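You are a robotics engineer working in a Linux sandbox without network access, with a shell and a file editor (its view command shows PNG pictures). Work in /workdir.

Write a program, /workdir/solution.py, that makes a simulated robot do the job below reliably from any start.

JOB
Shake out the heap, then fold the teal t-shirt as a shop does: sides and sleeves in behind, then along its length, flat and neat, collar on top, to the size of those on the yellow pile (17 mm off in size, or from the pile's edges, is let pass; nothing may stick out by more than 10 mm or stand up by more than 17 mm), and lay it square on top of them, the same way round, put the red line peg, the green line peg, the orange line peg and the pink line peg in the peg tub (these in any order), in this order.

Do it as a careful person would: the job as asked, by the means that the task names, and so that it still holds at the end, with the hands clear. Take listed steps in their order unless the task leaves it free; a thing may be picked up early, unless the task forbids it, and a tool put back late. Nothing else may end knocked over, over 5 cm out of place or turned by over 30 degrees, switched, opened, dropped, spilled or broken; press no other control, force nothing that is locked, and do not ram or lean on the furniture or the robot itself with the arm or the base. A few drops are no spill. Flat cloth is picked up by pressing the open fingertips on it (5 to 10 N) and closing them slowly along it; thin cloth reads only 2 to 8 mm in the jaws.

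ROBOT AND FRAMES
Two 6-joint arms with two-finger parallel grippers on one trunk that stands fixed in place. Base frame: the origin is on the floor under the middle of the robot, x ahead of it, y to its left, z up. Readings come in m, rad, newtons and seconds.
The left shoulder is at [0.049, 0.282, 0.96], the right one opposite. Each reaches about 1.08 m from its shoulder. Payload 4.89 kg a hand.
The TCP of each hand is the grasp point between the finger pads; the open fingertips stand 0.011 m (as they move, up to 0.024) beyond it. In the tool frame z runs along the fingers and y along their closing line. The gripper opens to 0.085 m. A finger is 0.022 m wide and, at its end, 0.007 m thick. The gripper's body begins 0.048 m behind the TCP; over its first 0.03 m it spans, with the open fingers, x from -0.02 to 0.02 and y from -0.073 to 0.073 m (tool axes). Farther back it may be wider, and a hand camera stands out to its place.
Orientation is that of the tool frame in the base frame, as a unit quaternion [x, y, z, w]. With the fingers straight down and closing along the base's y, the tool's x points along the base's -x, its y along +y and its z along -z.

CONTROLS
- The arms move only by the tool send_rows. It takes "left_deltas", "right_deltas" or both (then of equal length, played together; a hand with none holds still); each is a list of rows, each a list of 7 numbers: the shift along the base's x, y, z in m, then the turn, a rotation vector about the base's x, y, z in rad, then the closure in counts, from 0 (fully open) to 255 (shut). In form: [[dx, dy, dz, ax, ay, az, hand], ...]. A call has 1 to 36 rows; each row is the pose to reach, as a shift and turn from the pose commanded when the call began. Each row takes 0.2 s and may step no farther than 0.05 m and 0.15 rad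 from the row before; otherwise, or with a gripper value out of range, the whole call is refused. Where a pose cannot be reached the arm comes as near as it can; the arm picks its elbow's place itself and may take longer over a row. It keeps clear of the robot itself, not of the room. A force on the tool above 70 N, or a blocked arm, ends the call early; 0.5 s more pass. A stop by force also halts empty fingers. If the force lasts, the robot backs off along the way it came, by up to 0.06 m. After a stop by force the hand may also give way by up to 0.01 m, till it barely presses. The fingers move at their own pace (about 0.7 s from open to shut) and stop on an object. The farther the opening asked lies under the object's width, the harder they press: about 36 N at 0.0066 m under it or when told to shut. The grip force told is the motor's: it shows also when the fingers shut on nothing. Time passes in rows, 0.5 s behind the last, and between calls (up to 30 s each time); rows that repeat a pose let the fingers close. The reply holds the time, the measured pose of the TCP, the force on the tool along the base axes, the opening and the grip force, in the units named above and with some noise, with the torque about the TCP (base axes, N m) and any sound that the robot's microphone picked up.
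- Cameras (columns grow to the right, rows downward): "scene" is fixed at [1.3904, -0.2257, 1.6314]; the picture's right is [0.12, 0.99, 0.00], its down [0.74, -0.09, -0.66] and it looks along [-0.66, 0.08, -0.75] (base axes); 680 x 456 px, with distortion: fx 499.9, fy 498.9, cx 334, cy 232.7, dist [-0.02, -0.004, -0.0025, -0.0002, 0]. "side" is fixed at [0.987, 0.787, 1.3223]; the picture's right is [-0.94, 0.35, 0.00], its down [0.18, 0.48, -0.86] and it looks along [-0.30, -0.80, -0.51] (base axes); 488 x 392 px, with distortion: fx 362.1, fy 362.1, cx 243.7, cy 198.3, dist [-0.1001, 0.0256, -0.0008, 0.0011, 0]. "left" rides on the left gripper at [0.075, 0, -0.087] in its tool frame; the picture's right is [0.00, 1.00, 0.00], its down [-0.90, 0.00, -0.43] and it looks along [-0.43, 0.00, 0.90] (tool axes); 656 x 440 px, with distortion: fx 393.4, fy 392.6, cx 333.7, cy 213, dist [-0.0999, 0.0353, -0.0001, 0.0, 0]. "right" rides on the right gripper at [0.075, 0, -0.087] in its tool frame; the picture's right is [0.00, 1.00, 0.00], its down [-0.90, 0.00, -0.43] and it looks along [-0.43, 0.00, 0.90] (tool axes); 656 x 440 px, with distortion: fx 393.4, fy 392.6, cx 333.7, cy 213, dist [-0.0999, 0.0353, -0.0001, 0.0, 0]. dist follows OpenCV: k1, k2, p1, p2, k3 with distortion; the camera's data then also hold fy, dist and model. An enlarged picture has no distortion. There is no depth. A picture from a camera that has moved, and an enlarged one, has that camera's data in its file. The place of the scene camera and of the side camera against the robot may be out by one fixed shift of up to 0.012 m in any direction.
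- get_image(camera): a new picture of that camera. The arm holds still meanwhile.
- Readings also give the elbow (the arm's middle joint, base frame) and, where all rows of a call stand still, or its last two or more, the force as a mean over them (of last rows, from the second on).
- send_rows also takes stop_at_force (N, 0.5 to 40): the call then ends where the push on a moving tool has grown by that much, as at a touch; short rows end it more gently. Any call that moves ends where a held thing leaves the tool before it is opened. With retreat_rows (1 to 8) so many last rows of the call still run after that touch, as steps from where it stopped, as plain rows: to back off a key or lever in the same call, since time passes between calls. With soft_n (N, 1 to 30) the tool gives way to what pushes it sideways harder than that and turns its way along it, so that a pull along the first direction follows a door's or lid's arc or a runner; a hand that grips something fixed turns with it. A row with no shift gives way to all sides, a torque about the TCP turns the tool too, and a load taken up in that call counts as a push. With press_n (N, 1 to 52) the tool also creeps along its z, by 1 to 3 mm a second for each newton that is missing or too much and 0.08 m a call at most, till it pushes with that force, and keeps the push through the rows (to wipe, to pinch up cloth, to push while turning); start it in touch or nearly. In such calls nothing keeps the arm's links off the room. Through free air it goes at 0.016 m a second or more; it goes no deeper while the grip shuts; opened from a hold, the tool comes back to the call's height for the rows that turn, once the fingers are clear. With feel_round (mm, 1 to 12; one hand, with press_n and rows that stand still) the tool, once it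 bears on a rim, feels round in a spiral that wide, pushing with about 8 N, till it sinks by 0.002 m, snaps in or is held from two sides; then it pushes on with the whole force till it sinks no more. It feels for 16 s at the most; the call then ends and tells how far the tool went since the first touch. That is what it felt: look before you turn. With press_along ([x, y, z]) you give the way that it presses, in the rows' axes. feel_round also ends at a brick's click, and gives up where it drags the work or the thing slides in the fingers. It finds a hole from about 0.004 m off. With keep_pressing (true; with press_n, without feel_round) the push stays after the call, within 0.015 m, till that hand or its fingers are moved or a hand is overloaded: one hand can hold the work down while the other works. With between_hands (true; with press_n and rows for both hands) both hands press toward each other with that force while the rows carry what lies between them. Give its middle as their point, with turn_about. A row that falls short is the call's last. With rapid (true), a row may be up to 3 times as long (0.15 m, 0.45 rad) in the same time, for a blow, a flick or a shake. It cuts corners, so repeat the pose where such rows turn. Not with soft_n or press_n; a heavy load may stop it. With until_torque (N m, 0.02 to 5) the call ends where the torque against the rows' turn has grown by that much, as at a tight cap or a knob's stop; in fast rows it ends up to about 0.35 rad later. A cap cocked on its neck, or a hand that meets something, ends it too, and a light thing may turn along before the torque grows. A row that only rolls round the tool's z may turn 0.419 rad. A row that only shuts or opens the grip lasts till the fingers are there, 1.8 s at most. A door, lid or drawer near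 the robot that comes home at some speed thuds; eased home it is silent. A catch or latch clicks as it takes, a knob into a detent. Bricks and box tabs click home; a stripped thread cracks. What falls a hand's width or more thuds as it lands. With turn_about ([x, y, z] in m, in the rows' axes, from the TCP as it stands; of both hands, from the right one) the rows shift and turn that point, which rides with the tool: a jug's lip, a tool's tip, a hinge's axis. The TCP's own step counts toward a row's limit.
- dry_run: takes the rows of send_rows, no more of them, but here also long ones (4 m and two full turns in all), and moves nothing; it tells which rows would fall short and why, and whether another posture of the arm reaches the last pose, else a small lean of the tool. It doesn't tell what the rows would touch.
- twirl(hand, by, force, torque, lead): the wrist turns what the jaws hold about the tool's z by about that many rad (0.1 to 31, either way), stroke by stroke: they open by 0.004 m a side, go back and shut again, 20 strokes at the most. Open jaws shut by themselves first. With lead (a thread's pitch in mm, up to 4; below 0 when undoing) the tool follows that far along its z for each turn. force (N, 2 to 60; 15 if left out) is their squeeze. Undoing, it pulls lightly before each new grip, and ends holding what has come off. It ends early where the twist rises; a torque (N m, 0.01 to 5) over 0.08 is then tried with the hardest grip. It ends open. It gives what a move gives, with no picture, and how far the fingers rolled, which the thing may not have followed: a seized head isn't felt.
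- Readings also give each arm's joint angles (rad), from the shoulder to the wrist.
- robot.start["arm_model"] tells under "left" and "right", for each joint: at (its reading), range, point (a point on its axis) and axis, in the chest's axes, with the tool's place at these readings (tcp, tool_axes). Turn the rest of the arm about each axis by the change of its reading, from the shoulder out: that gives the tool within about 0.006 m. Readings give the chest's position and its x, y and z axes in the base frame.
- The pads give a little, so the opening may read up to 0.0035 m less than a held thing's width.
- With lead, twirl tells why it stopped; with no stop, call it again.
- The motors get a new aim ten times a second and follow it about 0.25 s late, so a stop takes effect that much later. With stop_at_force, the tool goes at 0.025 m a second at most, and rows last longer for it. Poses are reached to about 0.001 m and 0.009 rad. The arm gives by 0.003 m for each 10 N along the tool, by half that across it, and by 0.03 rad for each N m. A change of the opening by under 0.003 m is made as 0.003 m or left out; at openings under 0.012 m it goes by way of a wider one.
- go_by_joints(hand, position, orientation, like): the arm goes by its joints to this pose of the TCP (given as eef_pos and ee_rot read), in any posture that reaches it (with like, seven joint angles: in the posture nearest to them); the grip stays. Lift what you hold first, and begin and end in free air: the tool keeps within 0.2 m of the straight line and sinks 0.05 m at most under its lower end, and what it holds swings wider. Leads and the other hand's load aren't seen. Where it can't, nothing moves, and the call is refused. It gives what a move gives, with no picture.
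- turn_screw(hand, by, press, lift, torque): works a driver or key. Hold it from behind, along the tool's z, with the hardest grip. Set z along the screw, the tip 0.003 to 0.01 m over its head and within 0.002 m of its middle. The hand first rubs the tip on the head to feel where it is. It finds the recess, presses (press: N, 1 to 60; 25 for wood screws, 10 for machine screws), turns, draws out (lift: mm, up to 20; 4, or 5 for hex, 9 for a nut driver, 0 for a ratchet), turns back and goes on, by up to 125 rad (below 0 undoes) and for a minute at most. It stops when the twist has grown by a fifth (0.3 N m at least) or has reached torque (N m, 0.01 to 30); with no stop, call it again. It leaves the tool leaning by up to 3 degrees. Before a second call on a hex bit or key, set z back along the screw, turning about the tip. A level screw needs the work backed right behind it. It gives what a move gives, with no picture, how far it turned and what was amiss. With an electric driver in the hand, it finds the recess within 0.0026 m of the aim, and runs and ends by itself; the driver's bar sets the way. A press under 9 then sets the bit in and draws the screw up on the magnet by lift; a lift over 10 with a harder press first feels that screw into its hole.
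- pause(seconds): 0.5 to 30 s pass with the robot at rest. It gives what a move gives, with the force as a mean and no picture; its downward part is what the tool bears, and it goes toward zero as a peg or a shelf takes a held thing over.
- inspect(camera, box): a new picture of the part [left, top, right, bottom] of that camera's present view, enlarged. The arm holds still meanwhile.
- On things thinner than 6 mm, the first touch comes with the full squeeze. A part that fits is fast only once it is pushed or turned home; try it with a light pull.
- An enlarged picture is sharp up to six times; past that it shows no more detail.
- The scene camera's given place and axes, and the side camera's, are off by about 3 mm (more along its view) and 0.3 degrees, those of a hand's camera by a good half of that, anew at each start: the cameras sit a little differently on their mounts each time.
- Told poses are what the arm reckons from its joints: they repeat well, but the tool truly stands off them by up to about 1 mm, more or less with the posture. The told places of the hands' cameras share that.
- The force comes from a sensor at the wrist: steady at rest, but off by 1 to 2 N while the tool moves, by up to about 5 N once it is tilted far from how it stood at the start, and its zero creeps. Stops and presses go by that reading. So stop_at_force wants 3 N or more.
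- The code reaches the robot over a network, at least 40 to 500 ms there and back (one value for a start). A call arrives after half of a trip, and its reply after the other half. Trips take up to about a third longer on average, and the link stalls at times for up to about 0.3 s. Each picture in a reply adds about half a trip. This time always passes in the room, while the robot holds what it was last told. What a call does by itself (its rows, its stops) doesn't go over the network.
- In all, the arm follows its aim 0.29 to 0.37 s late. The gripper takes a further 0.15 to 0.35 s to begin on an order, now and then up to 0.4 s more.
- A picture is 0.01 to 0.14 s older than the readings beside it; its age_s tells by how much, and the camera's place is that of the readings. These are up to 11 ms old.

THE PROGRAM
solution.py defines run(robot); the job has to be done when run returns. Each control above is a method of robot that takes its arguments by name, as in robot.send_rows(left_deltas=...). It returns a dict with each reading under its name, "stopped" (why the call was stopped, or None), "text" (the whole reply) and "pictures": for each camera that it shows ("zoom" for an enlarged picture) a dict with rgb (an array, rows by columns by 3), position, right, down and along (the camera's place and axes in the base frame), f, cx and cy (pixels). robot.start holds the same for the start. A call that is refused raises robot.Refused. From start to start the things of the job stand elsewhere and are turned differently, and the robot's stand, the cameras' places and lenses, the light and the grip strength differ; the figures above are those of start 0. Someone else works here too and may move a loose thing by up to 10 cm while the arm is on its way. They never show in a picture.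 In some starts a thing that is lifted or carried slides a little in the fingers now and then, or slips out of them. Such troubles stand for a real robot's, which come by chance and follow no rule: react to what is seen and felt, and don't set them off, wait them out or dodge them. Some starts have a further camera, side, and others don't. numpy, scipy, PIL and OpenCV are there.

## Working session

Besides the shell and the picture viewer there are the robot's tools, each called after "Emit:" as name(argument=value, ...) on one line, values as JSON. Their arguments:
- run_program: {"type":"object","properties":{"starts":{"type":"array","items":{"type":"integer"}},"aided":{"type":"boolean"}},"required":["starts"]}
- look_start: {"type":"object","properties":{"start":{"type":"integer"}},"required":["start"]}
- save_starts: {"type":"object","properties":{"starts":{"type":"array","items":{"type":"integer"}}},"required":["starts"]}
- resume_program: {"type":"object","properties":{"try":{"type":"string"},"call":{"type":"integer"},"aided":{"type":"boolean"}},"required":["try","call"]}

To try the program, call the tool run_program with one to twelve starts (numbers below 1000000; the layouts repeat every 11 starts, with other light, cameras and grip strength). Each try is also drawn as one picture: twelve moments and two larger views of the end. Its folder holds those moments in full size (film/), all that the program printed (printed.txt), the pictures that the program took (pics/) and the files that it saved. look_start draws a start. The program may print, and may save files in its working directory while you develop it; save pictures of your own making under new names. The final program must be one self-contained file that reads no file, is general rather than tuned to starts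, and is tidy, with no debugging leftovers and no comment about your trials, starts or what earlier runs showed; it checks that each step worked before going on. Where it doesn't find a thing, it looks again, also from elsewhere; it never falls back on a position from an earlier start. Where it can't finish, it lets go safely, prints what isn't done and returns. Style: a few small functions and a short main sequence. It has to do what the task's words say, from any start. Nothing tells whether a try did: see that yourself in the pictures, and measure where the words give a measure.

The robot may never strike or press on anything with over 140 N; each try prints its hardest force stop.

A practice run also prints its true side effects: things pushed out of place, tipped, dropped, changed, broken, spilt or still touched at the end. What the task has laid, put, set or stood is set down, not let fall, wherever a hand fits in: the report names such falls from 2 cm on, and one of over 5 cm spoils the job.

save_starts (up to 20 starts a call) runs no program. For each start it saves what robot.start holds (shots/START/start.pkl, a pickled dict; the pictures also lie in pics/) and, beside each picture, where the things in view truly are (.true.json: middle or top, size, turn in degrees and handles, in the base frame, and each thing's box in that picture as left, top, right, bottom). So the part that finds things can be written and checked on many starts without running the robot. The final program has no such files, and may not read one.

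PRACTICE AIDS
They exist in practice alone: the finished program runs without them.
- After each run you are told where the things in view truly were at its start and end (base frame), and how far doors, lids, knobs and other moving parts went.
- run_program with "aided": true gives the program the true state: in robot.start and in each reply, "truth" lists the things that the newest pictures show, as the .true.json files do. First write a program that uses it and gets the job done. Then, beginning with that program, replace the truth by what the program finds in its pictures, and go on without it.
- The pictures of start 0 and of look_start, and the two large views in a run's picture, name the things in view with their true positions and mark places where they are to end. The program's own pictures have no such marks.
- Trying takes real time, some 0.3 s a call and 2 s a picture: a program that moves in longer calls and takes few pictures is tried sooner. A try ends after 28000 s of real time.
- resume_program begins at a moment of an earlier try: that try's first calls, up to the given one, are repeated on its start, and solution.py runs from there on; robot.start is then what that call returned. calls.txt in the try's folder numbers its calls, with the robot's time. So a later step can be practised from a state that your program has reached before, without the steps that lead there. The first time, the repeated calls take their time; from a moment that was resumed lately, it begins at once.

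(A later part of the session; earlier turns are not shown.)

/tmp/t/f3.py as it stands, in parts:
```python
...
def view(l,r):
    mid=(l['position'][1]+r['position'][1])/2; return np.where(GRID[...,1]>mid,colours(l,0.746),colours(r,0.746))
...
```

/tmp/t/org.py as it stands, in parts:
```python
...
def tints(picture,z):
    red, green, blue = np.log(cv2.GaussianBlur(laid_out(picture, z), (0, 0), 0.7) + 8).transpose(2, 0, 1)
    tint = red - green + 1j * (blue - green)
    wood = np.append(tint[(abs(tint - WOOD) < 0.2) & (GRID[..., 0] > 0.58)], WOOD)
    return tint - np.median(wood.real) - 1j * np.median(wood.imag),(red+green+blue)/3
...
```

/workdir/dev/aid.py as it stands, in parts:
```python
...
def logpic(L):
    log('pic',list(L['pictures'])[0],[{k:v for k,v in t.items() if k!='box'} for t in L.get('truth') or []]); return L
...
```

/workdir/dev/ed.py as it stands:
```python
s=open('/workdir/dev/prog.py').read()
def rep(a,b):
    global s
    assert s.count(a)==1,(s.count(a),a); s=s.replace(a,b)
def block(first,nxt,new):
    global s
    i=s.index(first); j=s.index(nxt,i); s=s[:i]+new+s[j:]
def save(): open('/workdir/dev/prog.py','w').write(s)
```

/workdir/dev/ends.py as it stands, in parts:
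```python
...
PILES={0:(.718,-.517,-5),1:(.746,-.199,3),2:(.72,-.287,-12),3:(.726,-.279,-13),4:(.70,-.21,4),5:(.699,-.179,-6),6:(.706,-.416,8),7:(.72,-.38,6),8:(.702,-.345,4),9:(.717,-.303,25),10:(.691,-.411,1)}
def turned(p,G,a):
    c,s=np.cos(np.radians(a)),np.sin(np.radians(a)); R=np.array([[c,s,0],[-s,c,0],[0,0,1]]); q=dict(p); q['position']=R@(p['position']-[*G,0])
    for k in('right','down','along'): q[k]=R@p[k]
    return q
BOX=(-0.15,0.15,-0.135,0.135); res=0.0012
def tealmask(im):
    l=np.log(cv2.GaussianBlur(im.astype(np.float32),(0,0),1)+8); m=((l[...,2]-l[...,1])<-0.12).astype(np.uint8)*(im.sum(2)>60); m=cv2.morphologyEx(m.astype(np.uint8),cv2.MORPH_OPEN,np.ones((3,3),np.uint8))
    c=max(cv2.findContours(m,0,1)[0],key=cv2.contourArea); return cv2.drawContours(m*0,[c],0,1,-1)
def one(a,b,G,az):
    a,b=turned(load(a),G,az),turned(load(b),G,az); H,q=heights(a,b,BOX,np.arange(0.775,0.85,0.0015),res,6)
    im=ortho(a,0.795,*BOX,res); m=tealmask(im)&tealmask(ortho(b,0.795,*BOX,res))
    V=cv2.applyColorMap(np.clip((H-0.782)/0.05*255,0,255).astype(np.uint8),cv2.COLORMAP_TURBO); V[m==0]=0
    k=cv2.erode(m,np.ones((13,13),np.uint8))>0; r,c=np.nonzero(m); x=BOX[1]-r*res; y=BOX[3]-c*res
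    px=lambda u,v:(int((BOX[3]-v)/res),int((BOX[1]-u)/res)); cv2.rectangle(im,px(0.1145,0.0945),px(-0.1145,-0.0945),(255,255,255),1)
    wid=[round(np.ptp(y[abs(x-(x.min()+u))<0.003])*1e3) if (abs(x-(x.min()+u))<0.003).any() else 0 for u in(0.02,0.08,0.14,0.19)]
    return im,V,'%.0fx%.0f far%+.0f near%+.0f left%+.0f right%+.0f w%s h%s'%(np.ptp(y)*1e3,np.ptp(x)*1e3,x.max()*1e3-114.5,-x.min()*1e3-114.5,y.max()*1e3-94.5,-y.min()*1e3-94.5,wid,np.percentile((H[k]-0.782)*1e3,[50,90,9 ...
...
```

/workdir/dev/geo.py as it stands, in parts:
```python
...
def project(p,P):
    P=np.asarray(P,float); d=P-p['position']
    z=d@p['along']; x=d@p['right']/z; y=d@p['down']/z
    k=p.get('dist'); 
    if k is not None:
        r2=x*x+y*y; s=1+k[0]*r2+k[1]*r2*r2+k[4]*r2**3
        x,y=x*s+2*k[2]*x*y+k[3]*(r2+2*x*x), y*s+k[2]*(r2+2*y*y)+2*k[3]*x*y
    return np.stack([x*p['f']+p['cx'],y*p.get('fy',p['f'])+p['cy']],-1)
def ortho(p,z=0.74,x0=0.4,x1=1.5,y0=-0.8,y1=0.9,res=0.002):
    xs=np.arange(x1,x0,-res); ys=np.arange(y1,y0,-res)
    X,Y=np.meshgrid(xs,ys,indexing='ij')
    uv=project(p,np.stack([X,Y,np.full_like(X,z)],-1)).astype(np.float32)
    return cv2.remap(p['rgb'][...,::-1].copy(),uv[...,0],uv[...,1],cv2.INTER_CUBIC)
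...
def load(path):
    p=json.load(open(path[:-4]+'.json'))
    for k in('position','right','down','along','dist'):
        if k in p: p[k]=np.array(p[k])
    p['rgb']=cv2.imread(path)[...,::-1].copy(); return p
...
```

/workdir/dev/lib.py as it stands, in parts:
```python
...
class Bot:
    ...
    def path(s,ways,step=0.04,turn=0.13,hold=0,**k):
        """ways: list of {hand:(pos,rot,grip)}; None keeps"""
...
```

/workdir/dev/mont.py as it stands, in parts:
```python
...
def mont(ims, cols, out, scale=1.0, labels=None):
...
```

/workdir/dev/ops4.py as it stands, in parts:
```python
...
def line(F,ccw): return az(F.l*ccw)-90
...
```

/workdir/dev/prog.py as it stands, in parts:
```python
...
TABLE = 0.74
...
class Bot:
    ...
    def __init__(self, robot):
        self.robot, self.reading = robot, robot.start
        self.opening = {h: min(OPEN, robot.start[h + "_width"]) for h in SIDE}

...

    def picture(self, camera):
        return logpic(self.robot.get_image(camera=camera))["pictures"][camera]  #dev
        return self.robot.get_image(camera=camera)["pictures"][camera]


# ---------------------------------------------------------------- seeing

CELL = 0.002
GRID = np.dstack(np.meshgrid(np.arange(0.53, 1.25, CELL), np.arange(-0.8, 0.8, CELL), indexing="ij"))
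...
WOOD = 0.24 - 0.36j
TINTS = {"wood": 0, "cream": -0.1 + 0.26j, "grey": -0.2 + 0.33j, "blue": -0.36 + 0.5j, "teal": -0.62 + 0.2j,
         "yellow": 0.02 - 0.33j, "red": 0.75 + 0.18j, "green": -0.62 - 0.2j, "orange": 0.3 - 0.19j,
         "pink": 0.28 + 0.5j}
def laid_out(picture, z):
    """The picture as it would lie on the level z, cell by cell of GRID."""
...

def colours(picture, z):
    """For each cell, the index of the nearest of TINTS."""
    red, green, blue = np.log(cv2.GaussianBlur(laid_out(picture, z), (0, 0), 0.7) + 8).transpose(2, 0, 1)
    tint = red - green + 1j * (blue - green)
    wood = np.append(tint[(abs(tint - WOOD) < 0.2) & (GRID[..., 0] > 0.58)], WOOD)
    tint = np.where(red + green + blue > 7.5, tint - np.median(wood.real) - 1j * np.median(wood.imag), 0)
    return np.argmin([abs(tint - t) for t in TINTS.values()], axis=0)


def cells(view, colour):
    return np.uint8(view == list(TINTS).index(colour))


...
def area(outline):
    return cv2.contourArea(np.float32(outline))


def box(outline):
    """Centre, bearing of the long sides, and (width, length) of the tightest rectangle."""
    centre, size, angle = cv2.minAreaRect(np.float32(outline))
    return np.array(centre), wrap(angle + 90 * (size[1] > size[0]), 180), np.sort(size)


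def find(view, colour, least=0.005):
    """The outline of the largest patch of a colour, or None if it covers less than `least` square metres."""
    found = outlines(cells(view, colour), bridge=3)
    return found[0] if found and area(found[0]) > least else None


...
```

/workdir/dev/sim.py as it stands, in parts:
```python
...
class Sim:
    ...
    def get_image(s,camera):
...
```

```bash
cd /tmp/t; cat > c2.py <<'E'
import sys,glob; sys.path.insert(0,'/workdir/dev')
from geo import *
import prog as P
from multiprocessing import Pool
def mode(f):
    p=load(f); im=cv2.GaussianBlur(P.laid_out(p,0.745),(0,0),0.7); L=np.log(im+8); t=L[...,0]-L[...,1]+1j*(L[...,2]-L[...,1])
    k=(L.sum(2)>7.5)&(P.GRID[...,0]>0.58)&(abs(P.GRID[...,1])<0.6); t=t[k]
    if len(t)<100: return None
    H,xe,ye=np.histogram2d(t.real,t.imag,bins=[np.arange(-0.3,0.8,0.02),np.arange(-1,0.2,0.02)]); H=cv2.GaussianBlur(H,(0,0),1.5)
    i,j=np.unravel_index(H.argmax(),H.shape); m=xe[i]+0.01+1j*(ye[j]+0.01)
    return m,(abs(t-m)<0.1).mean()
def run(D):
    out=D[-3:]
    for c in('left','right','scene'):
        fs=sorted(glob.glob(D+f'/pics/*{c}.png')); R=[r for r in map(mode,fs) if r]; M=np.array([r[0] for r in R]); med=np.median(M.real)+1j*np.median(M.imag)
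        out+=' | %s %.2f %.2f first %.2f dev %.2f share %.2f'%(c[0],med.real,med.imag,abs(M[0]-med),abs(M-med).max(),min(r[1] for r in R))
    return out
if __name__=='__main__':
    with Pool(8) as p: print('\n'.join(p.map(run,sorted(glob.glob('/workdir/runs/01[89]*')))))
E
nproc; time python3 c2.py
```

```text
2
716 | l 0.23 -0.35 first 0.02 dev 0.02 share 0.50 | r 0.25 -0.37 first 0.00 dev 0.02 share 0.47 | s 0.21 -0.35 first 0.00 dev 0.00 share 0.74
717 | l 0.31 -0.37 first 0.03 dev 0.03 share 0.40 | r 0.30 -0.37 first 0.02 dev 0.02 share 0.51 | s 0.28 -0.39 first 0.01 dev 0.01 share 0.78
718 | l 0.27 -0.39 first 0.03 dev 0.03 share 0.43 | r 0.27 -0.39 first 0.00 dev 0.03 share 0.51 | s 0.21 -0.35 first 0.00 dev 0.00 share 0.74
719 | l 0.27 -0.41 first 0.06 dev 0.06 share 0.49 | r 0.21 -0.37 first 0.00 dev 0.02 share 0.48 | s 0.23 -0.39 first 0.00 dev 0.00 share 0.68
720 | l 0.31 -0.39 first 0.03 dev 0.04 share 0.45 | r 0.31 -0.37 first 0.00 dev 0.02 share 0.49 | s 0.31 -0.39 first 0.00 dev 0.00 share 0.71
721 | l 0.27 -0.39 first 0.02 dev 0.02 share 0.57 | r 0.25 -0.37 first 0.03 dev 0.03 share 0.49 | s 0.25 -0.39 first 0.00 dev 0.00 share 0.72
722 | l 0.33 -0.41 first 0.00 dev 0.04 share 0.58 | r 0.33 -0.39 first 0.02 dev 0.02 share 0.50 | s 0.33 -0.41 first 0.00 dev 0.00 share 0.67
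723 | l 0.26 -0.42 first 0.01 dev 0.01 share 0.54 | r 0.23 -0.39 first 0.00 dev 0.02 share 0.52 | s 0.21 -0.39 first 0.00 dev 0.00 share 0.73
724 | l 0.23 -0.37 first 0.03 dev 0.03 share 0.55 | r 0.25 -0.37 first 0.00 dev 0.02 share 0.50 | s 0.29 -0.39 first 0.00 dev 0.00 share 0.79
725 | l 0.27 -0.35 first 0.00 dev 0.02 share 0.55 | r 0.27 -0.39 first 0.00 dev 0.02 share 0.51 | s 0.24 -0.39 first 0.01 dev 0.01 share 0.72
726 | l 0.27 -0.39 first 0.02 dev 0.02 share 0.53 | r 0.27 -0.37 first 0.02 dev 0.03 share 0.50 | s 0.27 -0.41 first 0.00 dev 0.00 share 0.78
727 | l 0.19 -0.27 first 0.03 dev 0.03 share 0.54 | r 0.21 -0.29 first 0.00 dev 0.02 share 0.48 | s 0.17 -0.25 first 0.00 dev 0.03 share 0.63
728 | l 0.30 -0.40 first 0.01 dev 0.01 share 0.54 | r 0.31 -0.39 first 0.02 dev 0.03 share 0.51 | s 0.28 -0.39 first 0.01 dev 0.01 share 0.79
729 | l 0.29 -0.37 first 0.00 dev 0.00 share 0.61 | r -0.05 -0.19 first 0.00 dev 0.00 share 0.61 | s 0.21 -0.29 first 0.00 dev 0.00 share 0.70
730 | l 0.31 -0.41 first 0.02 dev 0.02 share 0.48 | r 0.27 -0.41 first 0.02 dev 0.02 share 0.45 | s 0.25 -0.41 first 0.00 dev 0.00 share 0.72
731 | l 0.27 -0.37 first 0.03 dev 0.03 share 0.51 | r 0.29 -0.39 first 0.00 dev 0.02 share 0.47 | s 0.25 -0.35 first 0.00 dev 0.00 share 0.69
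732 | l 0.27 -0.39 first 0.00 dev 0.00 share 0.57 | r 0.27 -0.39 first 0.00 dev 0.02 share 0.50 | s 0.23 -0.37 first 0.00 dev 0.00 share 0.73
733 | l 0.25 -0.35 first 0.03 dev 0.03 share 0.57 | r 0.25 -0.37 first 0.00 dev 0.02 share 0.50 | s 0.24 -0.35 first 0.01 dev 0.01 share 0.77
734 | l 0.27 -0.39 first 0.04 dev 0.04 share 0.56 | r 0.33 -0.43 first 0.00 dev 0.00 share 0.61 | s 0.21 -0.35 first 0.00 dev 0.00 share 0.78
735 | l 0.27 -0.41 first 0.00 dev 0.03 share 0.54 | r 0.27 -0.39 first 0.00 dev 0.02 share 0.50 | s 0.25 -0.39 first 0.00 dev 0.00 share 0.79
736 | l 0.27 -0.37 first 0.02 dev 0.03 share 0.54 | r 0.25 -0.37 first 0.02 dev 0.02 share 0.51 | s 0.21 -0.35 first 0.00 dev 0.00 share 0.77
737 | l 0.25 -0.41 first 0.03 dev 0.03 share 0.53 | r 0.25 -0.39 first 0.00 dev 0.02 share 0.50 | s 0.21 -0.39 first 0.00 dev 0.00 share 0.78
738 | l 0.27 -0.41 first 0.02 dev 0.02 share 0.53 | r 0.27 -0.39 first 0.02 dev 0.02 share 0.48 | s 0.23 -0.37 first 0.00 dev 0.00 share 0.71
739 | l 0.19 -0.33 first 0.03 dev 0.03 share 0.39 | r 0.25 -0.37 first 0.00 dev 0.02 share 0.50 | s 0.23 -0.37 first 0.00 dev 0.00 share 0.73
real	0m18.698s
user	0m29.076s
sys	0m7.098s
```

```bash
cd /tmp/t; cat > c3.py <<'E'
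import sys,glob; sys.path.insert(0,'/workdir/dev')
from geo import *
import prog as P
from c2 import mode
R=[]
for D in sorted(glob.glob('/workdir/runs/0*')):
    for c in('left','right','scene'):
        fs=sorted(glob.glob(D+f'/pics/*{c}.png'))
        if not fs: continue
        f=fs[0]; m=mode(f)
        if m is None: continue
        im=load(f)['rgb'].astype(np.float32); g=im.mean(2)
        noise=np.median(abs(g-cv2.blur(g,(3,3)))); R.append((D.split('/')[-1],c,m[0],np.median(g),(im.max(2)>250).mean(),noise,f))
t=np.array([r[2] for r in R]); print(len(R))
for key,name in((lambda r:-abs(r[2]-(0.26-0.38j)),'cast'),(lambda r:r[3],'dark'),(lambda r:-r[4],'clip'),(lambda r:-r[5],'noise')):
    print(name)
    for r in sorted(R,key=key)[:6]: print('  ',r[0],r[1],np.round(r[2],2),round(r[3]),round(r[4],2),round(r[5],2))
print(np.percentile([r[3] for r in R],[5,50,95]),np.percentile([r[5] for r in R],[5,50,95]))
E
python3 c3.py
```

```text
411
cast
   019_start729 right (-0.05-0.19j) 137 0.0 0.44
   010_start402 scene (0.13-0.23j) 175 0.01 1.52
   011_start534 scene (0.11-0.25j) 166 0.0 1.11
   017_start706 scene (0.13-0.27j) 167 0.02 1.07
   018_start727 left (0.17-0.25j) 129 0.0 0.56
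   018_start727 scene (0.17-0.25j) 152 0.0 1.41
dark
   017_start709 right (0.27-0.41j) 95 0.0 0.89
   008_start259 left (0.27-0.39j) 96 0.0 0.37
   005_start50 left (0.25-0.33j) 97 0.0 0.93
   006_start50 left (0.25-0.33j) 97 0.0 0.93
   018_start726 scene (0.27-0.41j) 97 0.0 0.56
   018_start722 left (0.33-0.41j) 98 0.0 0.96
clip
   009_start380 right (0.13-0.39j) 206 0.68 1.0
   009_start380 scene (0.19-0.29j) 183 0.22 0.85
   005_start17 scene (0.19-0.29j) 171 0.13 1.37
   006_start17 scene (0.19-0.29j) 171 0.13 1.37
   011_start556 scene (0.21-0.35j) 158 0.13 1.33
   007_start105 left (0.19-0.31j) 169 0.07 0.96
noise
   007_start149 scene (0.21-0.33j) 144 0.0 1.56
   009_start281 scene (0.19-0.29j) 150 0.0 1.56
   019_start729 scene (0.21-0.29j) 150 0.01 1.56
   010_start402 scene (0.13-0.23j) 175 0.01 1.52
   010_start490 scene (0.21-0.37j) 142 0.0 1.52
   012_start678 scene (0.15-0.27j) 169 0.03 1.52
[105.33333588 130.         162.33332825] [0.40740967 0.777771   1.33333969]
```

Emit:
save_starts(starts=[5000,5001,5002,5003,5004,5005,5006,5007,5008,5009,5010,5011,5012,5013,5014,5015,5016,5017,5018,5019])

```text
shots/5000: start.pkl, pics/000_scene.true.json, pics/000_right.true.json, pics/000_left.true.json, pics/000_side.true.json
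shots/5001: start.pkl, pics/000_scene.true.json, pics/000_right.true.json, pics/000_left.true.json, pics/000_side.true.json
shots/5002: start.pkl, pics/000_scene.true.json, pics/000_right.true.json, pics/000_left.true.json, pics/000_side.true.json
shots/5003: start.pkl, pics/000_scene.true.json, pics/000_right.true.json, pics/000_left.true.json, pics/000_side.true.json
shots/5004: start.pkl, pics/000_scene.true.json, pics/000_right.true.json, pics/000_left.true.json, pics/000_side.true.json
shots/5005: start.pkl, pics/000_scene.true.json, pics/000_right.true.json, pics/000_left.true.json, pics/000_side.true.json
shots/5006: start.pkl, pics/000_scene.true.json, pics/000_right.true.json, pics/000_left.true.json, pics/000_side.true.json
shots/5007: start.pkl, pics/000_scene.true.json, pics/000_right.true.json, pics/000_left.true.json, pics/000_side.true.json
shots/5008: start.pkl, pics/000_scene.true.json, pics/000_right.true.json, pics/000_left.true.json, pics/000_side.true.json
shots/5009: start.pkl, pics/000_scene.true.json, pics/000_right.true.json, pics/000_left.true.json, pics/000_side.true.json
shots/5010: start.pkl, pics/000_scene.true.json, pics/000_right.true.json, pics/000_left.true.json, pics/000_side.true.json
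shots/5011: start.pkl, pics/000_scene.true.json, pics/000_right.true.json, pics/000_left.true.json, pics/000_side.true.json
shots/5012: start.pkl, pics/000_scene.true.json, pics/000_right.true.json, pics/000_left.true.json, pics/000_side.true.json
shots/5013: start.pkl, pics/000_scene.true.json, pics/000_right.true.json, pics/000_left.true.json, pics/000_side.true.json
shots/5014: start.pkl, pics/000_scene.true.json, pics/000_right.true.json, pics/000_left.true.json, pics/000_side.true.json
shots/5015: start.pkl, pics/000_scene.true.json, pics/000_right.true.json, pics/000_left.true.json, pics/000_side.true.json
shots/5016: start.pkl, pics/000_scene.true.json, pics/000_right.true.json, pics/000_left.true.json, pics/000_side.true.json
shots/5017: start.pkl, pics/000_scene.true.json, pics/000_right.true.json, pics/000_left.true.json, pics/000_side.true.json
shots/5018: start.pkl, pics/000_scene.true.json, pics/000_right.true.json, pics/000_left.true.json, pics/000_side.true.json
shots/5019: start.pkl, pics/000_scene.true.json, pics/000_right.true.json, pics/000_left.true.json, pics/000_side.true.json
```

```bash
cd /tmp/t; ls /workdir/shots | tr '\n' ' '; ls /workdir/runs/009_start380/pics | head -20; cat /workdir/dev/mont.py; cat /workdir/dev/geo.py
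```

```text
0 1 10 11 12 13 14 15 16 17 18 19 2 3 4 5 5000 5001 5002 5003 5004 5005 5006 5007 5008 5009 5010 5011 5012 5013 5014 5015 5016 5017 5018 5019 6 7 8 9 000_left.json
000_left.png
000_right.json
000_right.png
000_scene.json
000_scene.png
000_side.json
000_side.png
005_scene.json
005_scene.png
023_left.json
023_left.png
024_right.json
024_right.png
033_left.json
033_left.png
034_right.json
034_right.png
044_left.json
044_left.png
import sys, numpy as np, cv2
def mont(ims, cols, out, scale=1.0, labels=None):
    ims=[cv2.imread(i) if isinstance(i,str) else i for i in ims]
    h=max(i.shape[0] for i in ims); w=max(i.shape[1] for i in ims)
    rows=(len(ims)+cols-1)//cols
    M=np.zeros((rows*h,cols*w,3),np.uint8)
    for k,i in enumerate(ims):
        if i.ndim==2: i=cv2.cvtColor(i,cv2.COLOR_GRAY2BGR)
        i=i.copy()
        if labels: cv2.putText(i,str(labels[k]),(5,int(18/scale)),0,0.55/scale,(255,255,255),max(1,int(1.5/scale)))
        M[(k//cols)*h:(k//cols)*h+i.shape[0],(k%cols)*w:(k%cols)*w+i.shape[1]]=i
    if scale!=1: M=cv2.resize(M,None,fx=scale,fy=scale,interpolation=cv2.INTER_AREA)
    cv2.imwrite(out,M)
if __name__=='__main__':
    import os
    mont(sys.argv[4:],int(sys.argv[2]),sys.argv[1],float(sys.argv[3]),[os.path.basename(a)[:-4] for a in sys.argv[4:]])
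import numpy as np, cv2
def project(p,P):
    P=np.asarray(P,float); d=P-p['position']
    z=d@p['along']; x=d@p['right']/z; y=d@p['down']/z
    k=p.get('dist'); 
    if k is not None:
        r2=x*x+y*y; s=1+k[0]*r2+k[1]*r2*r2+k[4]*r2**3
        x,y=x*s+2*k[2]*x*y+k[3]*(r2+2*x*x), y*s+k[2]*(r2+2*y*y)+2*k[3]*x*y
    return np.stack([x*p['f']+p['cx'],y*p.get('fy',p['f'])+p['cy']],-1)
def ortho(p,z=0.74,x0=0.4,x1=1.5,y0=-0.8,y1=0.9,res=0.002):
    xs=np.arange(x1,x0,-res); ys=np.arange(y1,y0,-res)
    X,Y=np.meshgrid(xs,ys,indexing='ij')
    uv=project(p,np.stack([X,Y,np.full_like(X,z)],-1)).astype(np.float32)
    return cv2.remap(p['rgb'][...,::-1].copy(),uv[...,0],uv[...,1],cv2.INTER_CUBIC)
def grid(im,x0=0.4,x1=1.5,y0=-0.8,y1=0.9,res=0.002,step=0.1):
    for x in np.arange(np.ceil(x0/step)*step,x1,step):
        r=int((x1-x)/res); cv2.line(im,(0,r),(im.shape[1],r),(255,255,255),1); cv2.putText(im,f'{x:.2f}',(2,r-2),0,0.4,(0,0,255),1)
    for y in np.arange(np.ceil(y0/step)*step,y1,step):
        c=int((y1-y)/res); cv2.line(im,(c,0),(c,im.shape[0]),(255,255,255),1); cv2.putText(im,f'{y:.2f}',(c+2,12),0,0.4,(0,0,255),1)
    return im
import json
def load(path):
    p=json.load(open(path[:-4]+'.json'))
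    for k in('position','right','down','along','dist'):
        if k in p: p[k]=np.array(p[k])
    p['rgb']=cv2.imread(path)[...,::-1].copy(); return p
def top(path,z=0.745,box=(0.5,1.1,-0.3,0.4),res=0.001,g=True,step=0.05):
    p=load(path) if isinstance(path,str) else path
    im=ortho(p,z,*box,res)
    if g:
        im=cv2.addWeighted(im,0.75,grid(im.copy(),*box,res,step),0.25,0)
        x0,x1,y0,y1=box
        for x in np.arange(np.ceil(x0/step)*step,x1,step): cv2.putText(im,f'{x:.2f}',(2,int((x1-x)/res)-2),0,0.4,(0,0,255),1)
        for y in np.arange(np.ceil(y0/step)*step,y1,step): cv2.putText(im,f'{y:.2f}',(int((y1-y)/res)+2,12),0,0.4,(0,0,255),1)
    return im
```

```bash
cd /workdir
cat > /tmp/t/c4.py <<'E'
import sys,glob; sys.path.insert(0,'/workdir/dev')
from geo import *; from mont import *
import prog as P
PAL=np.uint8([(100,150,200),(220,220,220),(128,128,128),(200,100,0),(120,120,0),(0,255,255),(0,0,255),(0,200,0),(0,128,255),(200,100,255)])
A=[]
for f in sys.argv[1:]:
    p=load(f); A.append(cv2.resize(p['rgb'][...,::-1],(400,270))); A.append(cv2.resize(PAL[P.colours(p,0.75)][::-1,::-1][:,100:700],(400,270),interpolation=cv2.INTER_NEAREST))
mont(A,4,'/workdir/v/a.png',1)
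E
rm -f v/a.png; R=runs/009_start380/pics; python3 /tmp/t/c4.py $R/000_right.png $R/024_right.png $R/034_right.png $R/000_scene.png $R/033_left.png runs/019_start729/pics/000_right.png
cd /tmp/t; sed -e "s#/workdir/runs/0\*#/workdir/shots/*#" c3.py > c3b.py; python3 c3b.py
```

```text
120
cast
   5007 left (0.19-0.27j) 138 0.0 0.59
   17 scene (0.19-0.29j) 171 0.13 1.37
   17 right (0.17-0.31j) 148 0.0 1.33
   5007 scene (0.17-0.31j) 128 0.0 1.41
   9 scene (0.17-0.31j) 135 0.0 0.56
   16 left (0.15-0.35j) 153 0.0 1.0
dark
   0 left (0.23-0.37j) 99 0.0 0.56
   5006 right (0.29-0.41j) 101 0.0 0.41
   7 right (0.29-0.37j) 105 0.0 0.74
   7 scene (0.25-0.37j) 107 0.0 0.56
   5017 left (0.29-0.39j) 108 0.0 0.44
   5006 scene (0.23-0.37j) 108 0.0 0.74
clip
   5010 scene (0.21-0.35j) 182 0.27 0.78
   17 scene (0.19-0.29j) 171 0.13 1.37
   4 scene (0.17-0.33j) 179 0.07 0.81
   11 scene (0.21-0.37j) 168 0.05 0.85
   10 left (0.19-0.37j) 161 0.04 0.89
   15 left (0.25-0.39j) 149 0.02 0.74
noise
   5003 scene (0.23-0.31j) 127 0.0 1.52
   5017 scene (0.25-0.35j) 140 0.0 1.44
   2 scene (0.27-0.41j) 119 0.0 1.44
   5000 scene (0.21-0.35j) 145 0.0 1.41
   5016 scene (0.19-0.35j) 151 0.0 1.41
   8 scene (0.17-0.33j) 142 0.0 1.41
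[109.59999771 132.33332825 156.86667175] [0.40740967 0.70370483 1.40740604]
```

View /workdir/v/a.png

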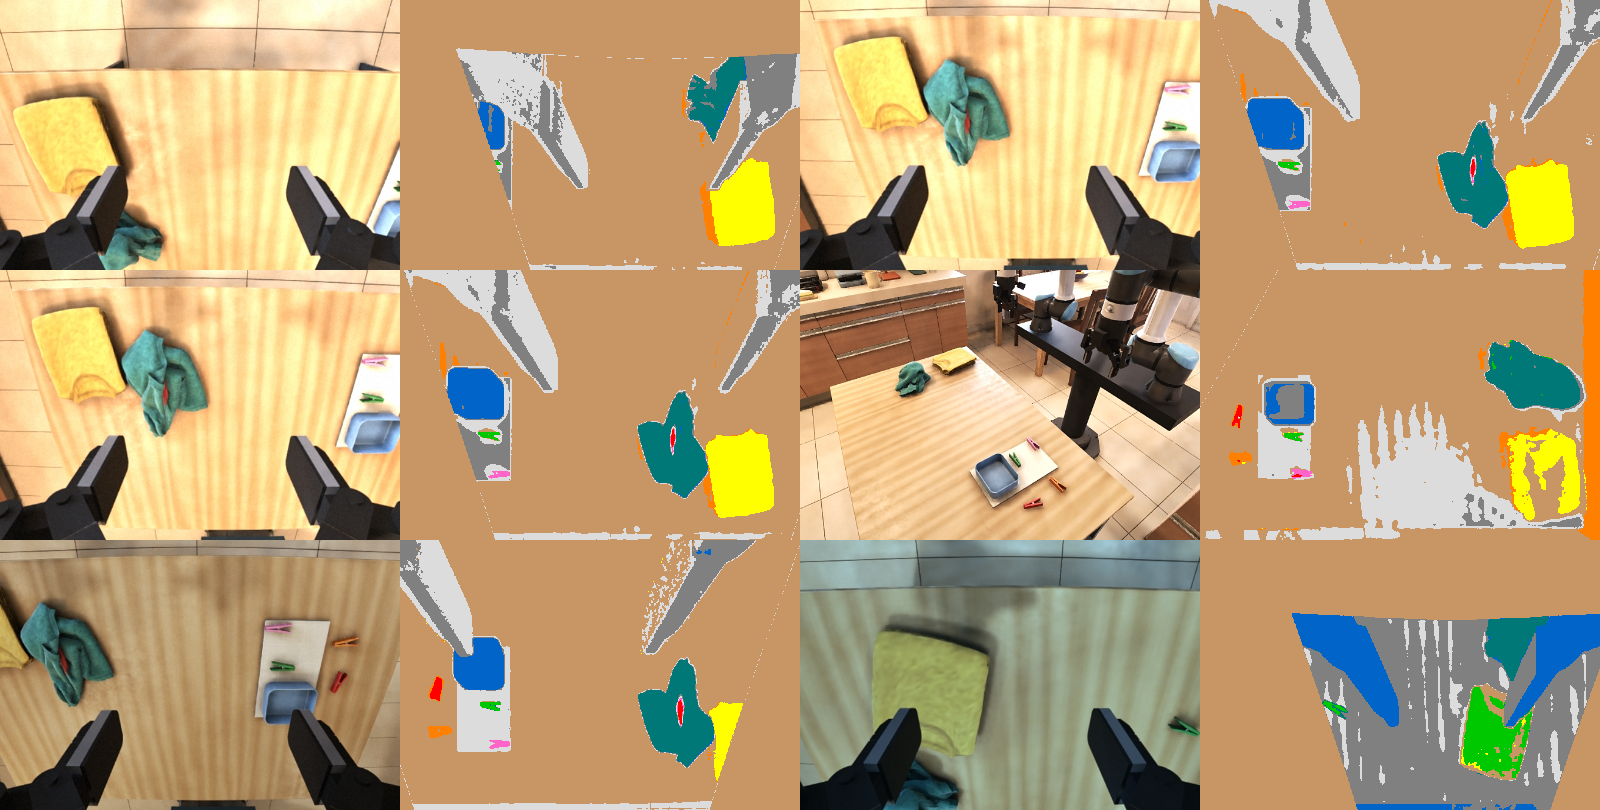

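```bash
cd /workdir; cat > /tmp/t/e1.py <<'E'
exec(open('/workdir/dev/ed.py').read())
rep('''        self.robot, self.reading = robot, robot.start
''','''        self.robot, self.reading, self.wood = robot, robot.start, {}
''')
block('    def picture(self, camera):','\n\n# ---------------------------------------------------------------- seeing','''    def picture(self, camera):
        """A new picture, with the tint that the table had in this camera's first one."""
        picture = logpic(self.robot.get_image(camera=camera))["pictures"][camera]  #dev
        #final picture = self.robot.get_image(camera=camera)["pictures"][camera]
        if camera not in self.wood:
            self.wood[camera] = usual(tints(picture, TABLE), WOOD, 0.7)
        return {**picture, "wood": self.wood[camera]}
''')
block('def colours(picture, z):','def cells(','''def tints(picture, z):
    """The tint of each cell; not a number where it is dark or out of view."""
    red, green, blue = np.log(cv2.GaussianBlur(laid_out(picture, z), (0, 0), 0.7) + 8).transpose(2, 0, 1)
    return np.where(red + green + blue > 7.5, red - green + 1j * (blue - green), np.nan)


def usual(tint, guess, within):
    """The median of those tints on the table that are near a guess."""
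    near = np.append(tint[(abs(tint - guess) < within) & (GRID[..., 0] > 0.58)], guess)
    return np.median(near.real) + 1j * np.median(near.imag)


def colours(picture, z):
    """For each cell, the index of the nearest of TINTS."""
    tint = tints(picture, z)
    tint = np.nan_to_num(tint - usual(tint, picture["wood"], 0.15))
    return np.argmin([abs(tint - t) for t in TINTS.values()], axis=0)


''')
save()
E
python3 /tmp/t/e1.py; sed -i 's/p=load(f); A.append/p=load(f); p["wood"]=P.usual(P.tints(p,0.74),P.WOOD,0.7); A.append/' /tmp/t/c4.py
python3 - <<'E'
import sys,glob; sys.path.insert(0,'/workdir/dev')
from geo import *
import prog as P
for f in sorted(glob.glob('/workdir/runs/019_start729/pics/*right.png')):
    p=load(f); p['wood']=P.usual(P.tints(p,0.74),P.WOOD,0.7); v=P.colours(p,0.776); y=P.find(v,'yellow'); t=P.find(v,'teal'); print(f[-14:],np.round(p['wood'],2),y is not None and P.box(y),t is not None and P.area(t))
E
grep -h '^pic right' runs/019_start737/log.txt | tail -1 | cut -c1-1500; rm -f v/a.png; python3 dev/ends.py 018 019 | cut -c1-170
```

```text
/000_right.png (-0.06-0.19j) (array([ 0.72038203, -0.2780112 ]), -12.99462890625, array([0.17943792, 0.21931298])) 0.013001998219965394
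/003_right.png (-0.06-0.18j) (array([ 0.72218776, -0.28130579]), -13.448585510253906, array([0.19121747, 0.21832281])) 0.02714399915314125
/006_right.png (-0.06-0.18j) (array([ 0.72432446, -0.27952275]), -13.172561645507812, array([0.18495932, 0.21843761])) 0.025711999786377504
/008_right.png (-0.06-0.17j) (array([ 0.72517657, -0.27929413]), -14.0362548828125, array([0.18820763, 0.21925223])) 0.026750000536439167
pic right [{'name': 'teal t-shirt', 'centre': [0.692, -0.422, 0.796], 'corners': [[0.771, -0.318, 0.794], [0.599, -0.344, 0.79], [0.605, -0.509, 0.808], [0.794, -0.508, 0.789]], 'top_z': 0.818, 'own_corners': [[0.773, -0.403, 0.785], [0.801, -0.471, 0.785], [0.724, -0.387, 0.804], [0.73, -0.459, 0.807]], 'lies_open': 0.26, 'neck': [0.795, -0.393, 0.79]}, {'name': 'red line peg', 'centre': [0.74, 0.374, 0.748], 'size': [0.022, 0.06, 0.016], 'yaw': 36.0, 'tilt': 0, 'foot_top_z': [0.74, 0.756]}, {'name': 'tub', 'top': [0.905, 0.25, 0.752], 'size': [0.124, 0.104], 'yaw': -90.0}, {'name': 'green line peg', 'centre': [0.788, 0.231, 0.756], 'size': [0.022, 0.06, 0.016], 'yaw': -141.0, 'tilt': 0, 'foot_top_z': [0.748, 0.764]}, {'name': 'orange line peg', 'centre': [0.669, 0.309, 0.753], 'size': [0.022, 0.06, 0.016], 'yaw': 90.0, 'tilt': 9, 'foot_top_z': [0.74, 0.765]}, {'name': 'pink line peg', 'centre': [0.728, 0.21, 0.756], 'size': [0.022, 0.06, 0.016], 'yaw': -15.0, 'tilt': 0, 'foot_top_z': [0.748, 0.764]}, {'name': 'folded yellow t-shirt', 'centre': [0.701, -0.424, 0.771], 'size': [0.189, 0.229, 0.021], 'yaw': -81.0, 'tilt': 0, 'foot_top_z': [0.761, 0.781]}, {'name': 'folded yellow t-shirt', 'centre': [0.708, -0.428, 0.75], 'size': [0.189, 0.229, 0.021], 'yaw': -84.0, 'tilt': 0, 'foot_top_z': [0.74, 0.761]}]
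716.0 209x226 far-8 near+4 left+12 right+8 w[169 178 202 197] h[26 32 36] top 37 hem (16 18) t line wy 56 al 229 shake 1 strip 163 163 166 169 171 Y 65 6
717.0 193x224 far-9 near+4 left-15 right+19 w[156 163 174 174] h[32 42 47] top 50 hem (11 4) t low wy 56 al 229 shake 0 strip 151 159 151 152 156 Y 39 68
718.0 217x226 far-4 near+1 left+11 right+18 w[178 193 212 208] h[23 29 33] top 37 hem (11 65) t back wy 56 al 229 shake 0 strip 164 169 175 172 169 Y 72 67
719.0 209x222 far-3 near-4 left+12 right+8 w[158 181 205 187] h[27 33 35] top 40 shoulders 1 t line wy 7 al 227 shake 0 strip 163 163 162 165 166 Y 88 76
720.0 176x226 far-4 near+1 left-12 right-0 w[152 158 163 166] h[35 45 47] top 47 hem (16 18) t low wy 7 al 227 shake 1 strip 162 152 142 149 151 Y 59 7
721.0 208x226 far-3 near-1 left+2 right+16 w[170 182 203 199] h[26 35 38] top 41 hem (11 4) t back wy 7 al 227 shake 1 strip 179 174 172 173 175 Y 71 67
722.0 176x222 far-4 near-3 left-5 right-8 w[151 158 175 167] h[27 36 38] top 44 hem (11 65) t line wy 83 al 224 shake 1 strip 158 160 158 159 161 Y 81 81
723.0 193x229 far-6 near+7 left+11 right-6 w[169 185 193 182] h[29 41 44] top 49 hem (16 18) t back wy 83 al 224 shake 1 strip 167 177 179 179 184 Y 228 75
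724.0 190x226 far-2 near-2 left-5 right+6 w[151 166 179 190] h[29 33 38] top 38 shoulders 1 t low wy 83 al 224 shake 1 strip 157 153 158 165 164 Y 8 92
725.0 196x226 far-4 near+1 left-17 right+24 w[155 169 188 192] h[30 39 41] top 42 hem (11 4) t line wy 56 al 229 shake 0 strip 158 155 154 158 162 Y 64 64
726.0 185x223 far-6 near+1 left-9 right+4 w[156 163 179 176] h[27 35 38] top 41 hem (11 65) t low wy 56 al 229 shake 0 strip 153 159 152 159 163 Y 181 53
727.0 202x221 far-11 near+3 left+17 right-4 w[168 178 191 185] h[24 30 35] top 39 shoulders 1 t back wy 56 al 229 shake 0 strip 158 160 162 171 176 Y 76 65
728.0 193x233 far+1 near+3 left-4 right+8 w[158 166 184 178] h[27 35 39] top 44 hem (16 18) t line wy 83 al 224 shake 1 strip 160 161 159 165 171 Y 78 78
730.0 211x223 far-1 near-5 left+14 right+8 w[163 185 208 187] h[27 35 36] top 40 hem (11 65) t back wy 83 al 224 shake 0 strip 170 173 169 173 175 Y 161 92
731.0 212x228 far+1 near-2 left+18 right+6 w[168 178 210 209] h[27 35 41] top 38 shoulders 1 t line wy 56 al 229 shake 0 strip 163 163 163 170 174 Y 68 6
732.0 208x227 far+6 near-8 left+13 right+6 w[158 174 197 208] h[24 27 30] top 34 hem (16 18) t low wy 56 al 229 shake 1 strip 156 155 155 157 158 Y 68 72
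733.0 205x233 far+6 near-2 left+8 right+8 w[172 184 203 197] h[27 33 35] top 35 hem (11 4) t back wy 56 al 229 shake 1 strip 171 167 170 176 179 Y 76 67
735.0 194x224 far-4 near-1 left-0 right+6 w[160 175 190 193] h[26 32 33] top 39 shoulders 1 t low wy 7 al 227 shake 1 strip 162 160 160 168 175 Y 67 78
736.0 214x226 far-2 near-2 left+2 right+22 w[176 192 209 211] h[27 33 35] top 34 hem (16 18) t back wy 7 al 227 shake 1 strip 171 172 172 178 180 Y 94 68
737.0 190x217 far-8 near-4 left+2 right-2 w[167 173 182 188] h[26 33 35] top 36 hem (11 4) t line wy 83 al 224 shake 0 strip 164 164 167 165 169 Y 83 83
738.0 182x224 far-8 near+3 left-4 right-3 w[157 168 175 155] h[32 44 53] top 56 hem (11 65) t low wy 83 al 224 shake 0 strip 158 163 161 170 173 Y 84 72
739.0 208x229 far-3 near+3 left+7 right+12 w[167 180 204 190] h[29 36 39] top 41 shoulders 1 t back wy 83 al 224 shake 0 strip 168 172 173 170 172 Y 169 79
```

View /workdir/v/a.png

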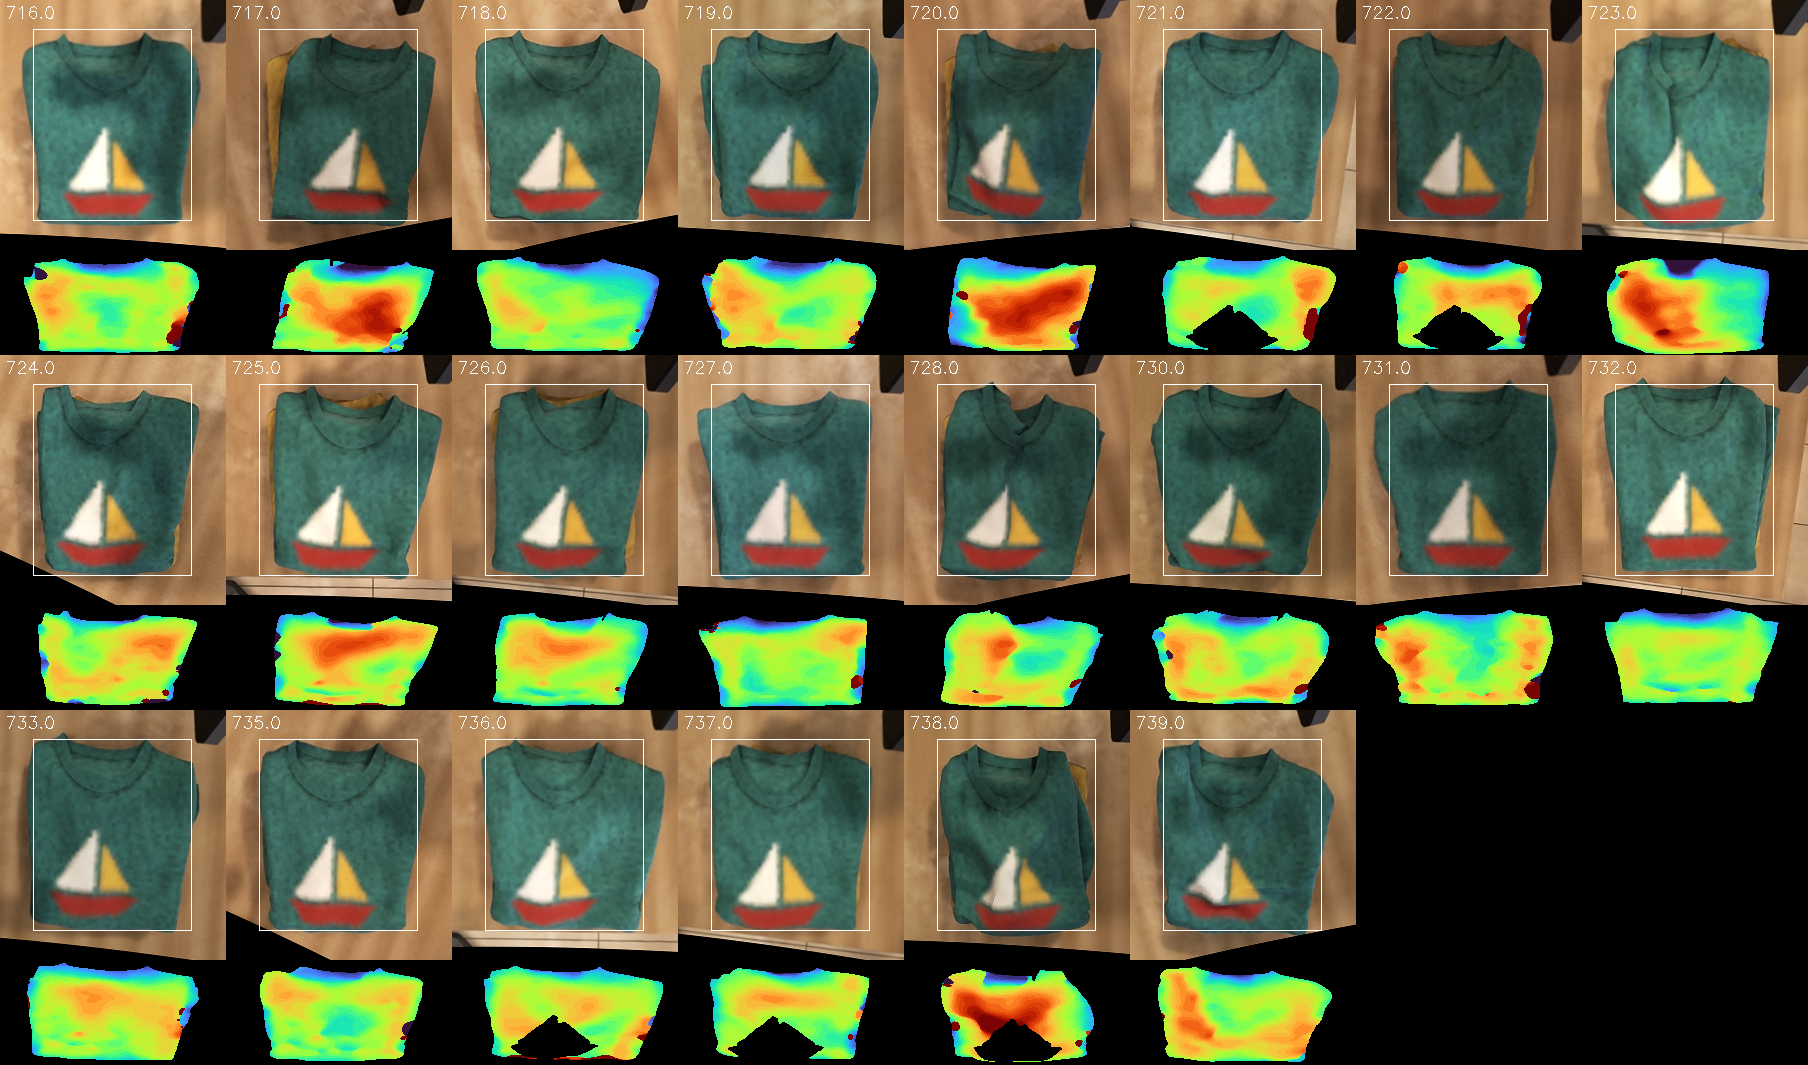

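```bash
cd /workdir; cat > /tmp/t/y1.py <<'E'
import sys,glob,ast,re; sys.path.insert(0,'/workdir/dev')
from ends import *
for D in sorted(sum([glob.glob(f'/workdir/runs/{a}*') for a in sys.argv[1:]],[])):
    n=int(D.split('start')[-1]); T=open(D+'/log.txt').read().splitlines()
    ps=sorted(glob.glob(D+'/pics/*right.png'))[-sum(l.startswith('pic right') for l in T):]
    for m,e in enumerate([i for i,l in enumerate(T) if l.startswith('VIEWS')]):
        *G,az=PILES[n%11] if n%11 else map(float,T[e].split()[1:4]); G=np.array(G); k=sum(l.startswith('pic right') for l in T[:e])
        a,b=turned(load(ps[k]),G,az),turned(load(ps[k+1]),G,az); M=tealmask(ortho(a,0.795,*BOX,res))&tealmask(ortho(b,0.795,*BOX,res))
        r,c=np.nonzero(M); x=BOX[1]-r*res; y=BOX[3]-c*res; near=abs(x-x.min()-0.025)<0.004; far=x>x.min()+0.11
        i=[j for j,l in enumerate(T[:e]) if l.startswith('STRIP')][-1]; pl=ast.literal_eval([l for l in T[i:e] if l.startswith('PLAN')][0].split(' ',2)[2])
        f=lambda h,j:' '.join(p.split('/')[j] for p in pl[h].split()[2:])
        print(n,'L%+3.0f R%+3.0f near L%.0f R%.0f'%((y[far].max()-y[near].max())*1e3,(y[near].min()-y[far].min())*1e3,y[near].max()*1e3,-y[near].min()*1e3),'tiltL',f('left',2),'| R',set(f('right',2).split()))
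print(pl)
E
python3 /tmp/t/y1.py 018 019; grep -h ROOM runs/018*/log.txt | awk '{print $2}' | cut -c1-6 | tr '\n' ' '
```

```text
716 L+19 R+22 near L87 R81 tiltL -33 -33 -22 -11 -22 -33 -33 -33 -33 -33 -33 -33 -33 -33 -33 | R {'33'}
717 L -8 R+35 near L79 R79 tiltL -22 -22 -22 -22 -33 -33 -33 -33 -33 -33 -33 -33 -33 -33 -33 | R {'33'}
718 L+16 R+23 near L89 R89 tiltL -22 -22 -11 -11 -22 -22 -33 -33 -33 -33 -33 -33 -33 -33 -33 | R {'33'}
719 L+23 R+25 near L83 R77 tiltL -33 -33 -22 -11 -22 -33 -33 -33 -33 -33 -33 -33 -33 -33 -33 | R {'33'}
720 L -1 R+22 near L80 R73 tiltL -33 -33 -33 -22 -22 -33 -33 -33 -33 -33 -33 -33 -33 -33 -33 | R {'33'}
721 L +7 R+28 near L89 R83 tiltL -22 -22 -11 -11 -11 -22 -33 -33 -44 -55 -44 -44 -33 -33 -33 | R {'33'}
722 L +5 R+19 near L85 R68 tiltL -22 -22 -22 -11 -22 -33 -33 -33 -44 -55 -44 -44 -33 -33 -33 | R {'33'}
723 L+11 R +6 near L94 R82 tiltL 11 22 11 0 11 22 33 33 33 44 33 33 33 33 33 | R {'33'}
724 L+10 R+29 near L80 R71 tiltL -22 -22 -22 -11 -22 -33 -33 -33 -33 -33 -33 -33 -33 -33 -33 | R {'33'}
725 L +1 R+37 near L76 R81 tiltL 11 11 11 0 22 33 33 33 33 44 44 44 33 33 33 | R {'33'}
726 L -2 R+28 near L86 R71 tiltL 11 11 11 0 22 33 33 33 33 44 44 44 33 33 33 | R {'33'}
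727 L+26 R +6 near L85 R85 tiltL -33 -33 -22 -11 -22 -33 -33 -33 -33 -33 -33 -33 -33 -33 -33 | R {'33'}
728 L -4 R+34 near L91 R69 tiltL -22 -22 -22 -11 -22 -33 -33 -33 -33 -33 -33 -33 -33 -33 -33 | R {'33'}
730 L+19 R+25 near L89 R77 tiltL -33 -33 -22 -11 -22 -33 -33 -33 -33 -33 -33 -33 -33 -33 -33 | R {'33'}
731 L+31 R+16 near L81 R85 tiltL -33 -33 -22 -11 -22 -33 -33 -33 -33 -33 -33 -33 -33 -33 -33 | R {'33'}
732 L+20 R+29 near L87 R71 tiltL 22 22 11 0 11 22 33 33 44 55 55 44 33 33 33 | R {'33'}
733 L +6 R+26 near L97 R76 tiltL -22 -22 -22 -11 -11 -22 -33 -33 -44 -55 -44 -44 -33 -33 -33 | R {'33'}
735 L+12 R+22 near L82 R79 tiltL -22 -22 -22 -11 -22 -33 -33 -33 -33 -33 -33 -33 -33 -33 -33 | R {'33'}
736 L+10 R+28 near L87 R89 tiltL 11 11 11 0 22 33 33 33 33 44 44 33 33 33 33 | R {'33'}
737 L +7 R+16 near L89 R77 tiltL 11 11 11 0 22 33 33 33 44 55 44 44 33 33 33 | R {'33'}
738 L+17 R +7 near L74 R83 tiltL -33 -33 -22 -11 -22 -33 -33 -33 -33 -33 -33 -33 -33 -33 -33 | R {'33'}
739 L +8 R+31 near L93 R75 tiltL -22 -22 -22 -11 -11 -22 -33 -33 -33 -33 -33 -33 -33 -33 -33 | R {'33'}
{'left': '15/0/-33 15/0/-22 15/0/-22 15/-11/-22 15/-22/-22 15/-33/-11 30/-22/-11 45/-11/-22 61/-11/-33 76/-11/-33 76/-22/-33 76/-44/-33 76/-33/-33 76/-33/-33 76/-44/-33 76/-44/-33 76/-44/-33', 'right': '15/0/33 15/0/33 15/0/33 15/0/33 15/0/33 15/0/33 30/0/33 45/0/33 61/0/33 76/0/33 76/0/33 76/-11/33 76/-22/33 76/-33/33 76/-44/33 76/-44/33 76/-44/33'}
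0.1353 0.1351 0.0622 0.0622 0.0612 0.0684 0.0684 0.0674 0.1244 0.1244 0.1619 0.1619 0.1619 0.0 0.0 0.0 -0.016 -0.016 0.0558 0.0558 -0.080 -0.080 -0.078 0.1344 0.1344 
```

```bash
cd /workdir; cat > /tmp/t/y2.py <<'E'
import sys,glob,ast,re; sys.path.insert(0,'/workdir/dev')
from ends import *
A=[];L=[]
for D in sorted(sum([glob.glob(f'/workdir/runs/{a}*') for a in sys.argv[1:]],[])):
    n=int(D.split('start')[-1]); T=open(D+'/log.txt').read().splitlines()
    for m,e in enumerate([i for i,l in enumerate(T) if l.startswith('VIEWS')]):
        *G,az=map(float,T[e].split()[1:4]); G=np.array(G)
        i=[j for j,l in enumerate(T[:e]) if l.startswith('pic scene')][-1]; k=sum(l.startswith('pic scene') for l in T[:i]); p=load(sorted(glob.glob(D+'/pics/*scene.png'))[-sum(l.startswith('pic scene') for l in T):][k])
        p=turned(p,G,az); Y,Z=np.meshgrid(np.arange(0.14,-0.14,-0.0013),np.arange(1.07,0.76,-0.0013)); uv=project(p,np.dstack([0*Y+0.125,Y,Z])).astype(np.float32)
        im=cv2.remap(p['rgb'][...,::-1].copy(),uv[...,0],uv[...,1],cv2.INTER_CUBIC); im=np.uint8(255*(im/255.)**0.75)
        for s in(1,-1): cv2.line(im,(int((0.14+s*0.0945)/0.0013),0),(int((0.14+s*0.0945)/0.0013),300),(255,255,255),1)
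        A.append(im); L.append(f'{n} {p["position"][1]:.2f}')
mont(A,8,'/workdir/v/a.png',1,L)
E
rm -f v/a.png; python3 /tmp/t/y2.py 018 019
```

```text
(no output)
```

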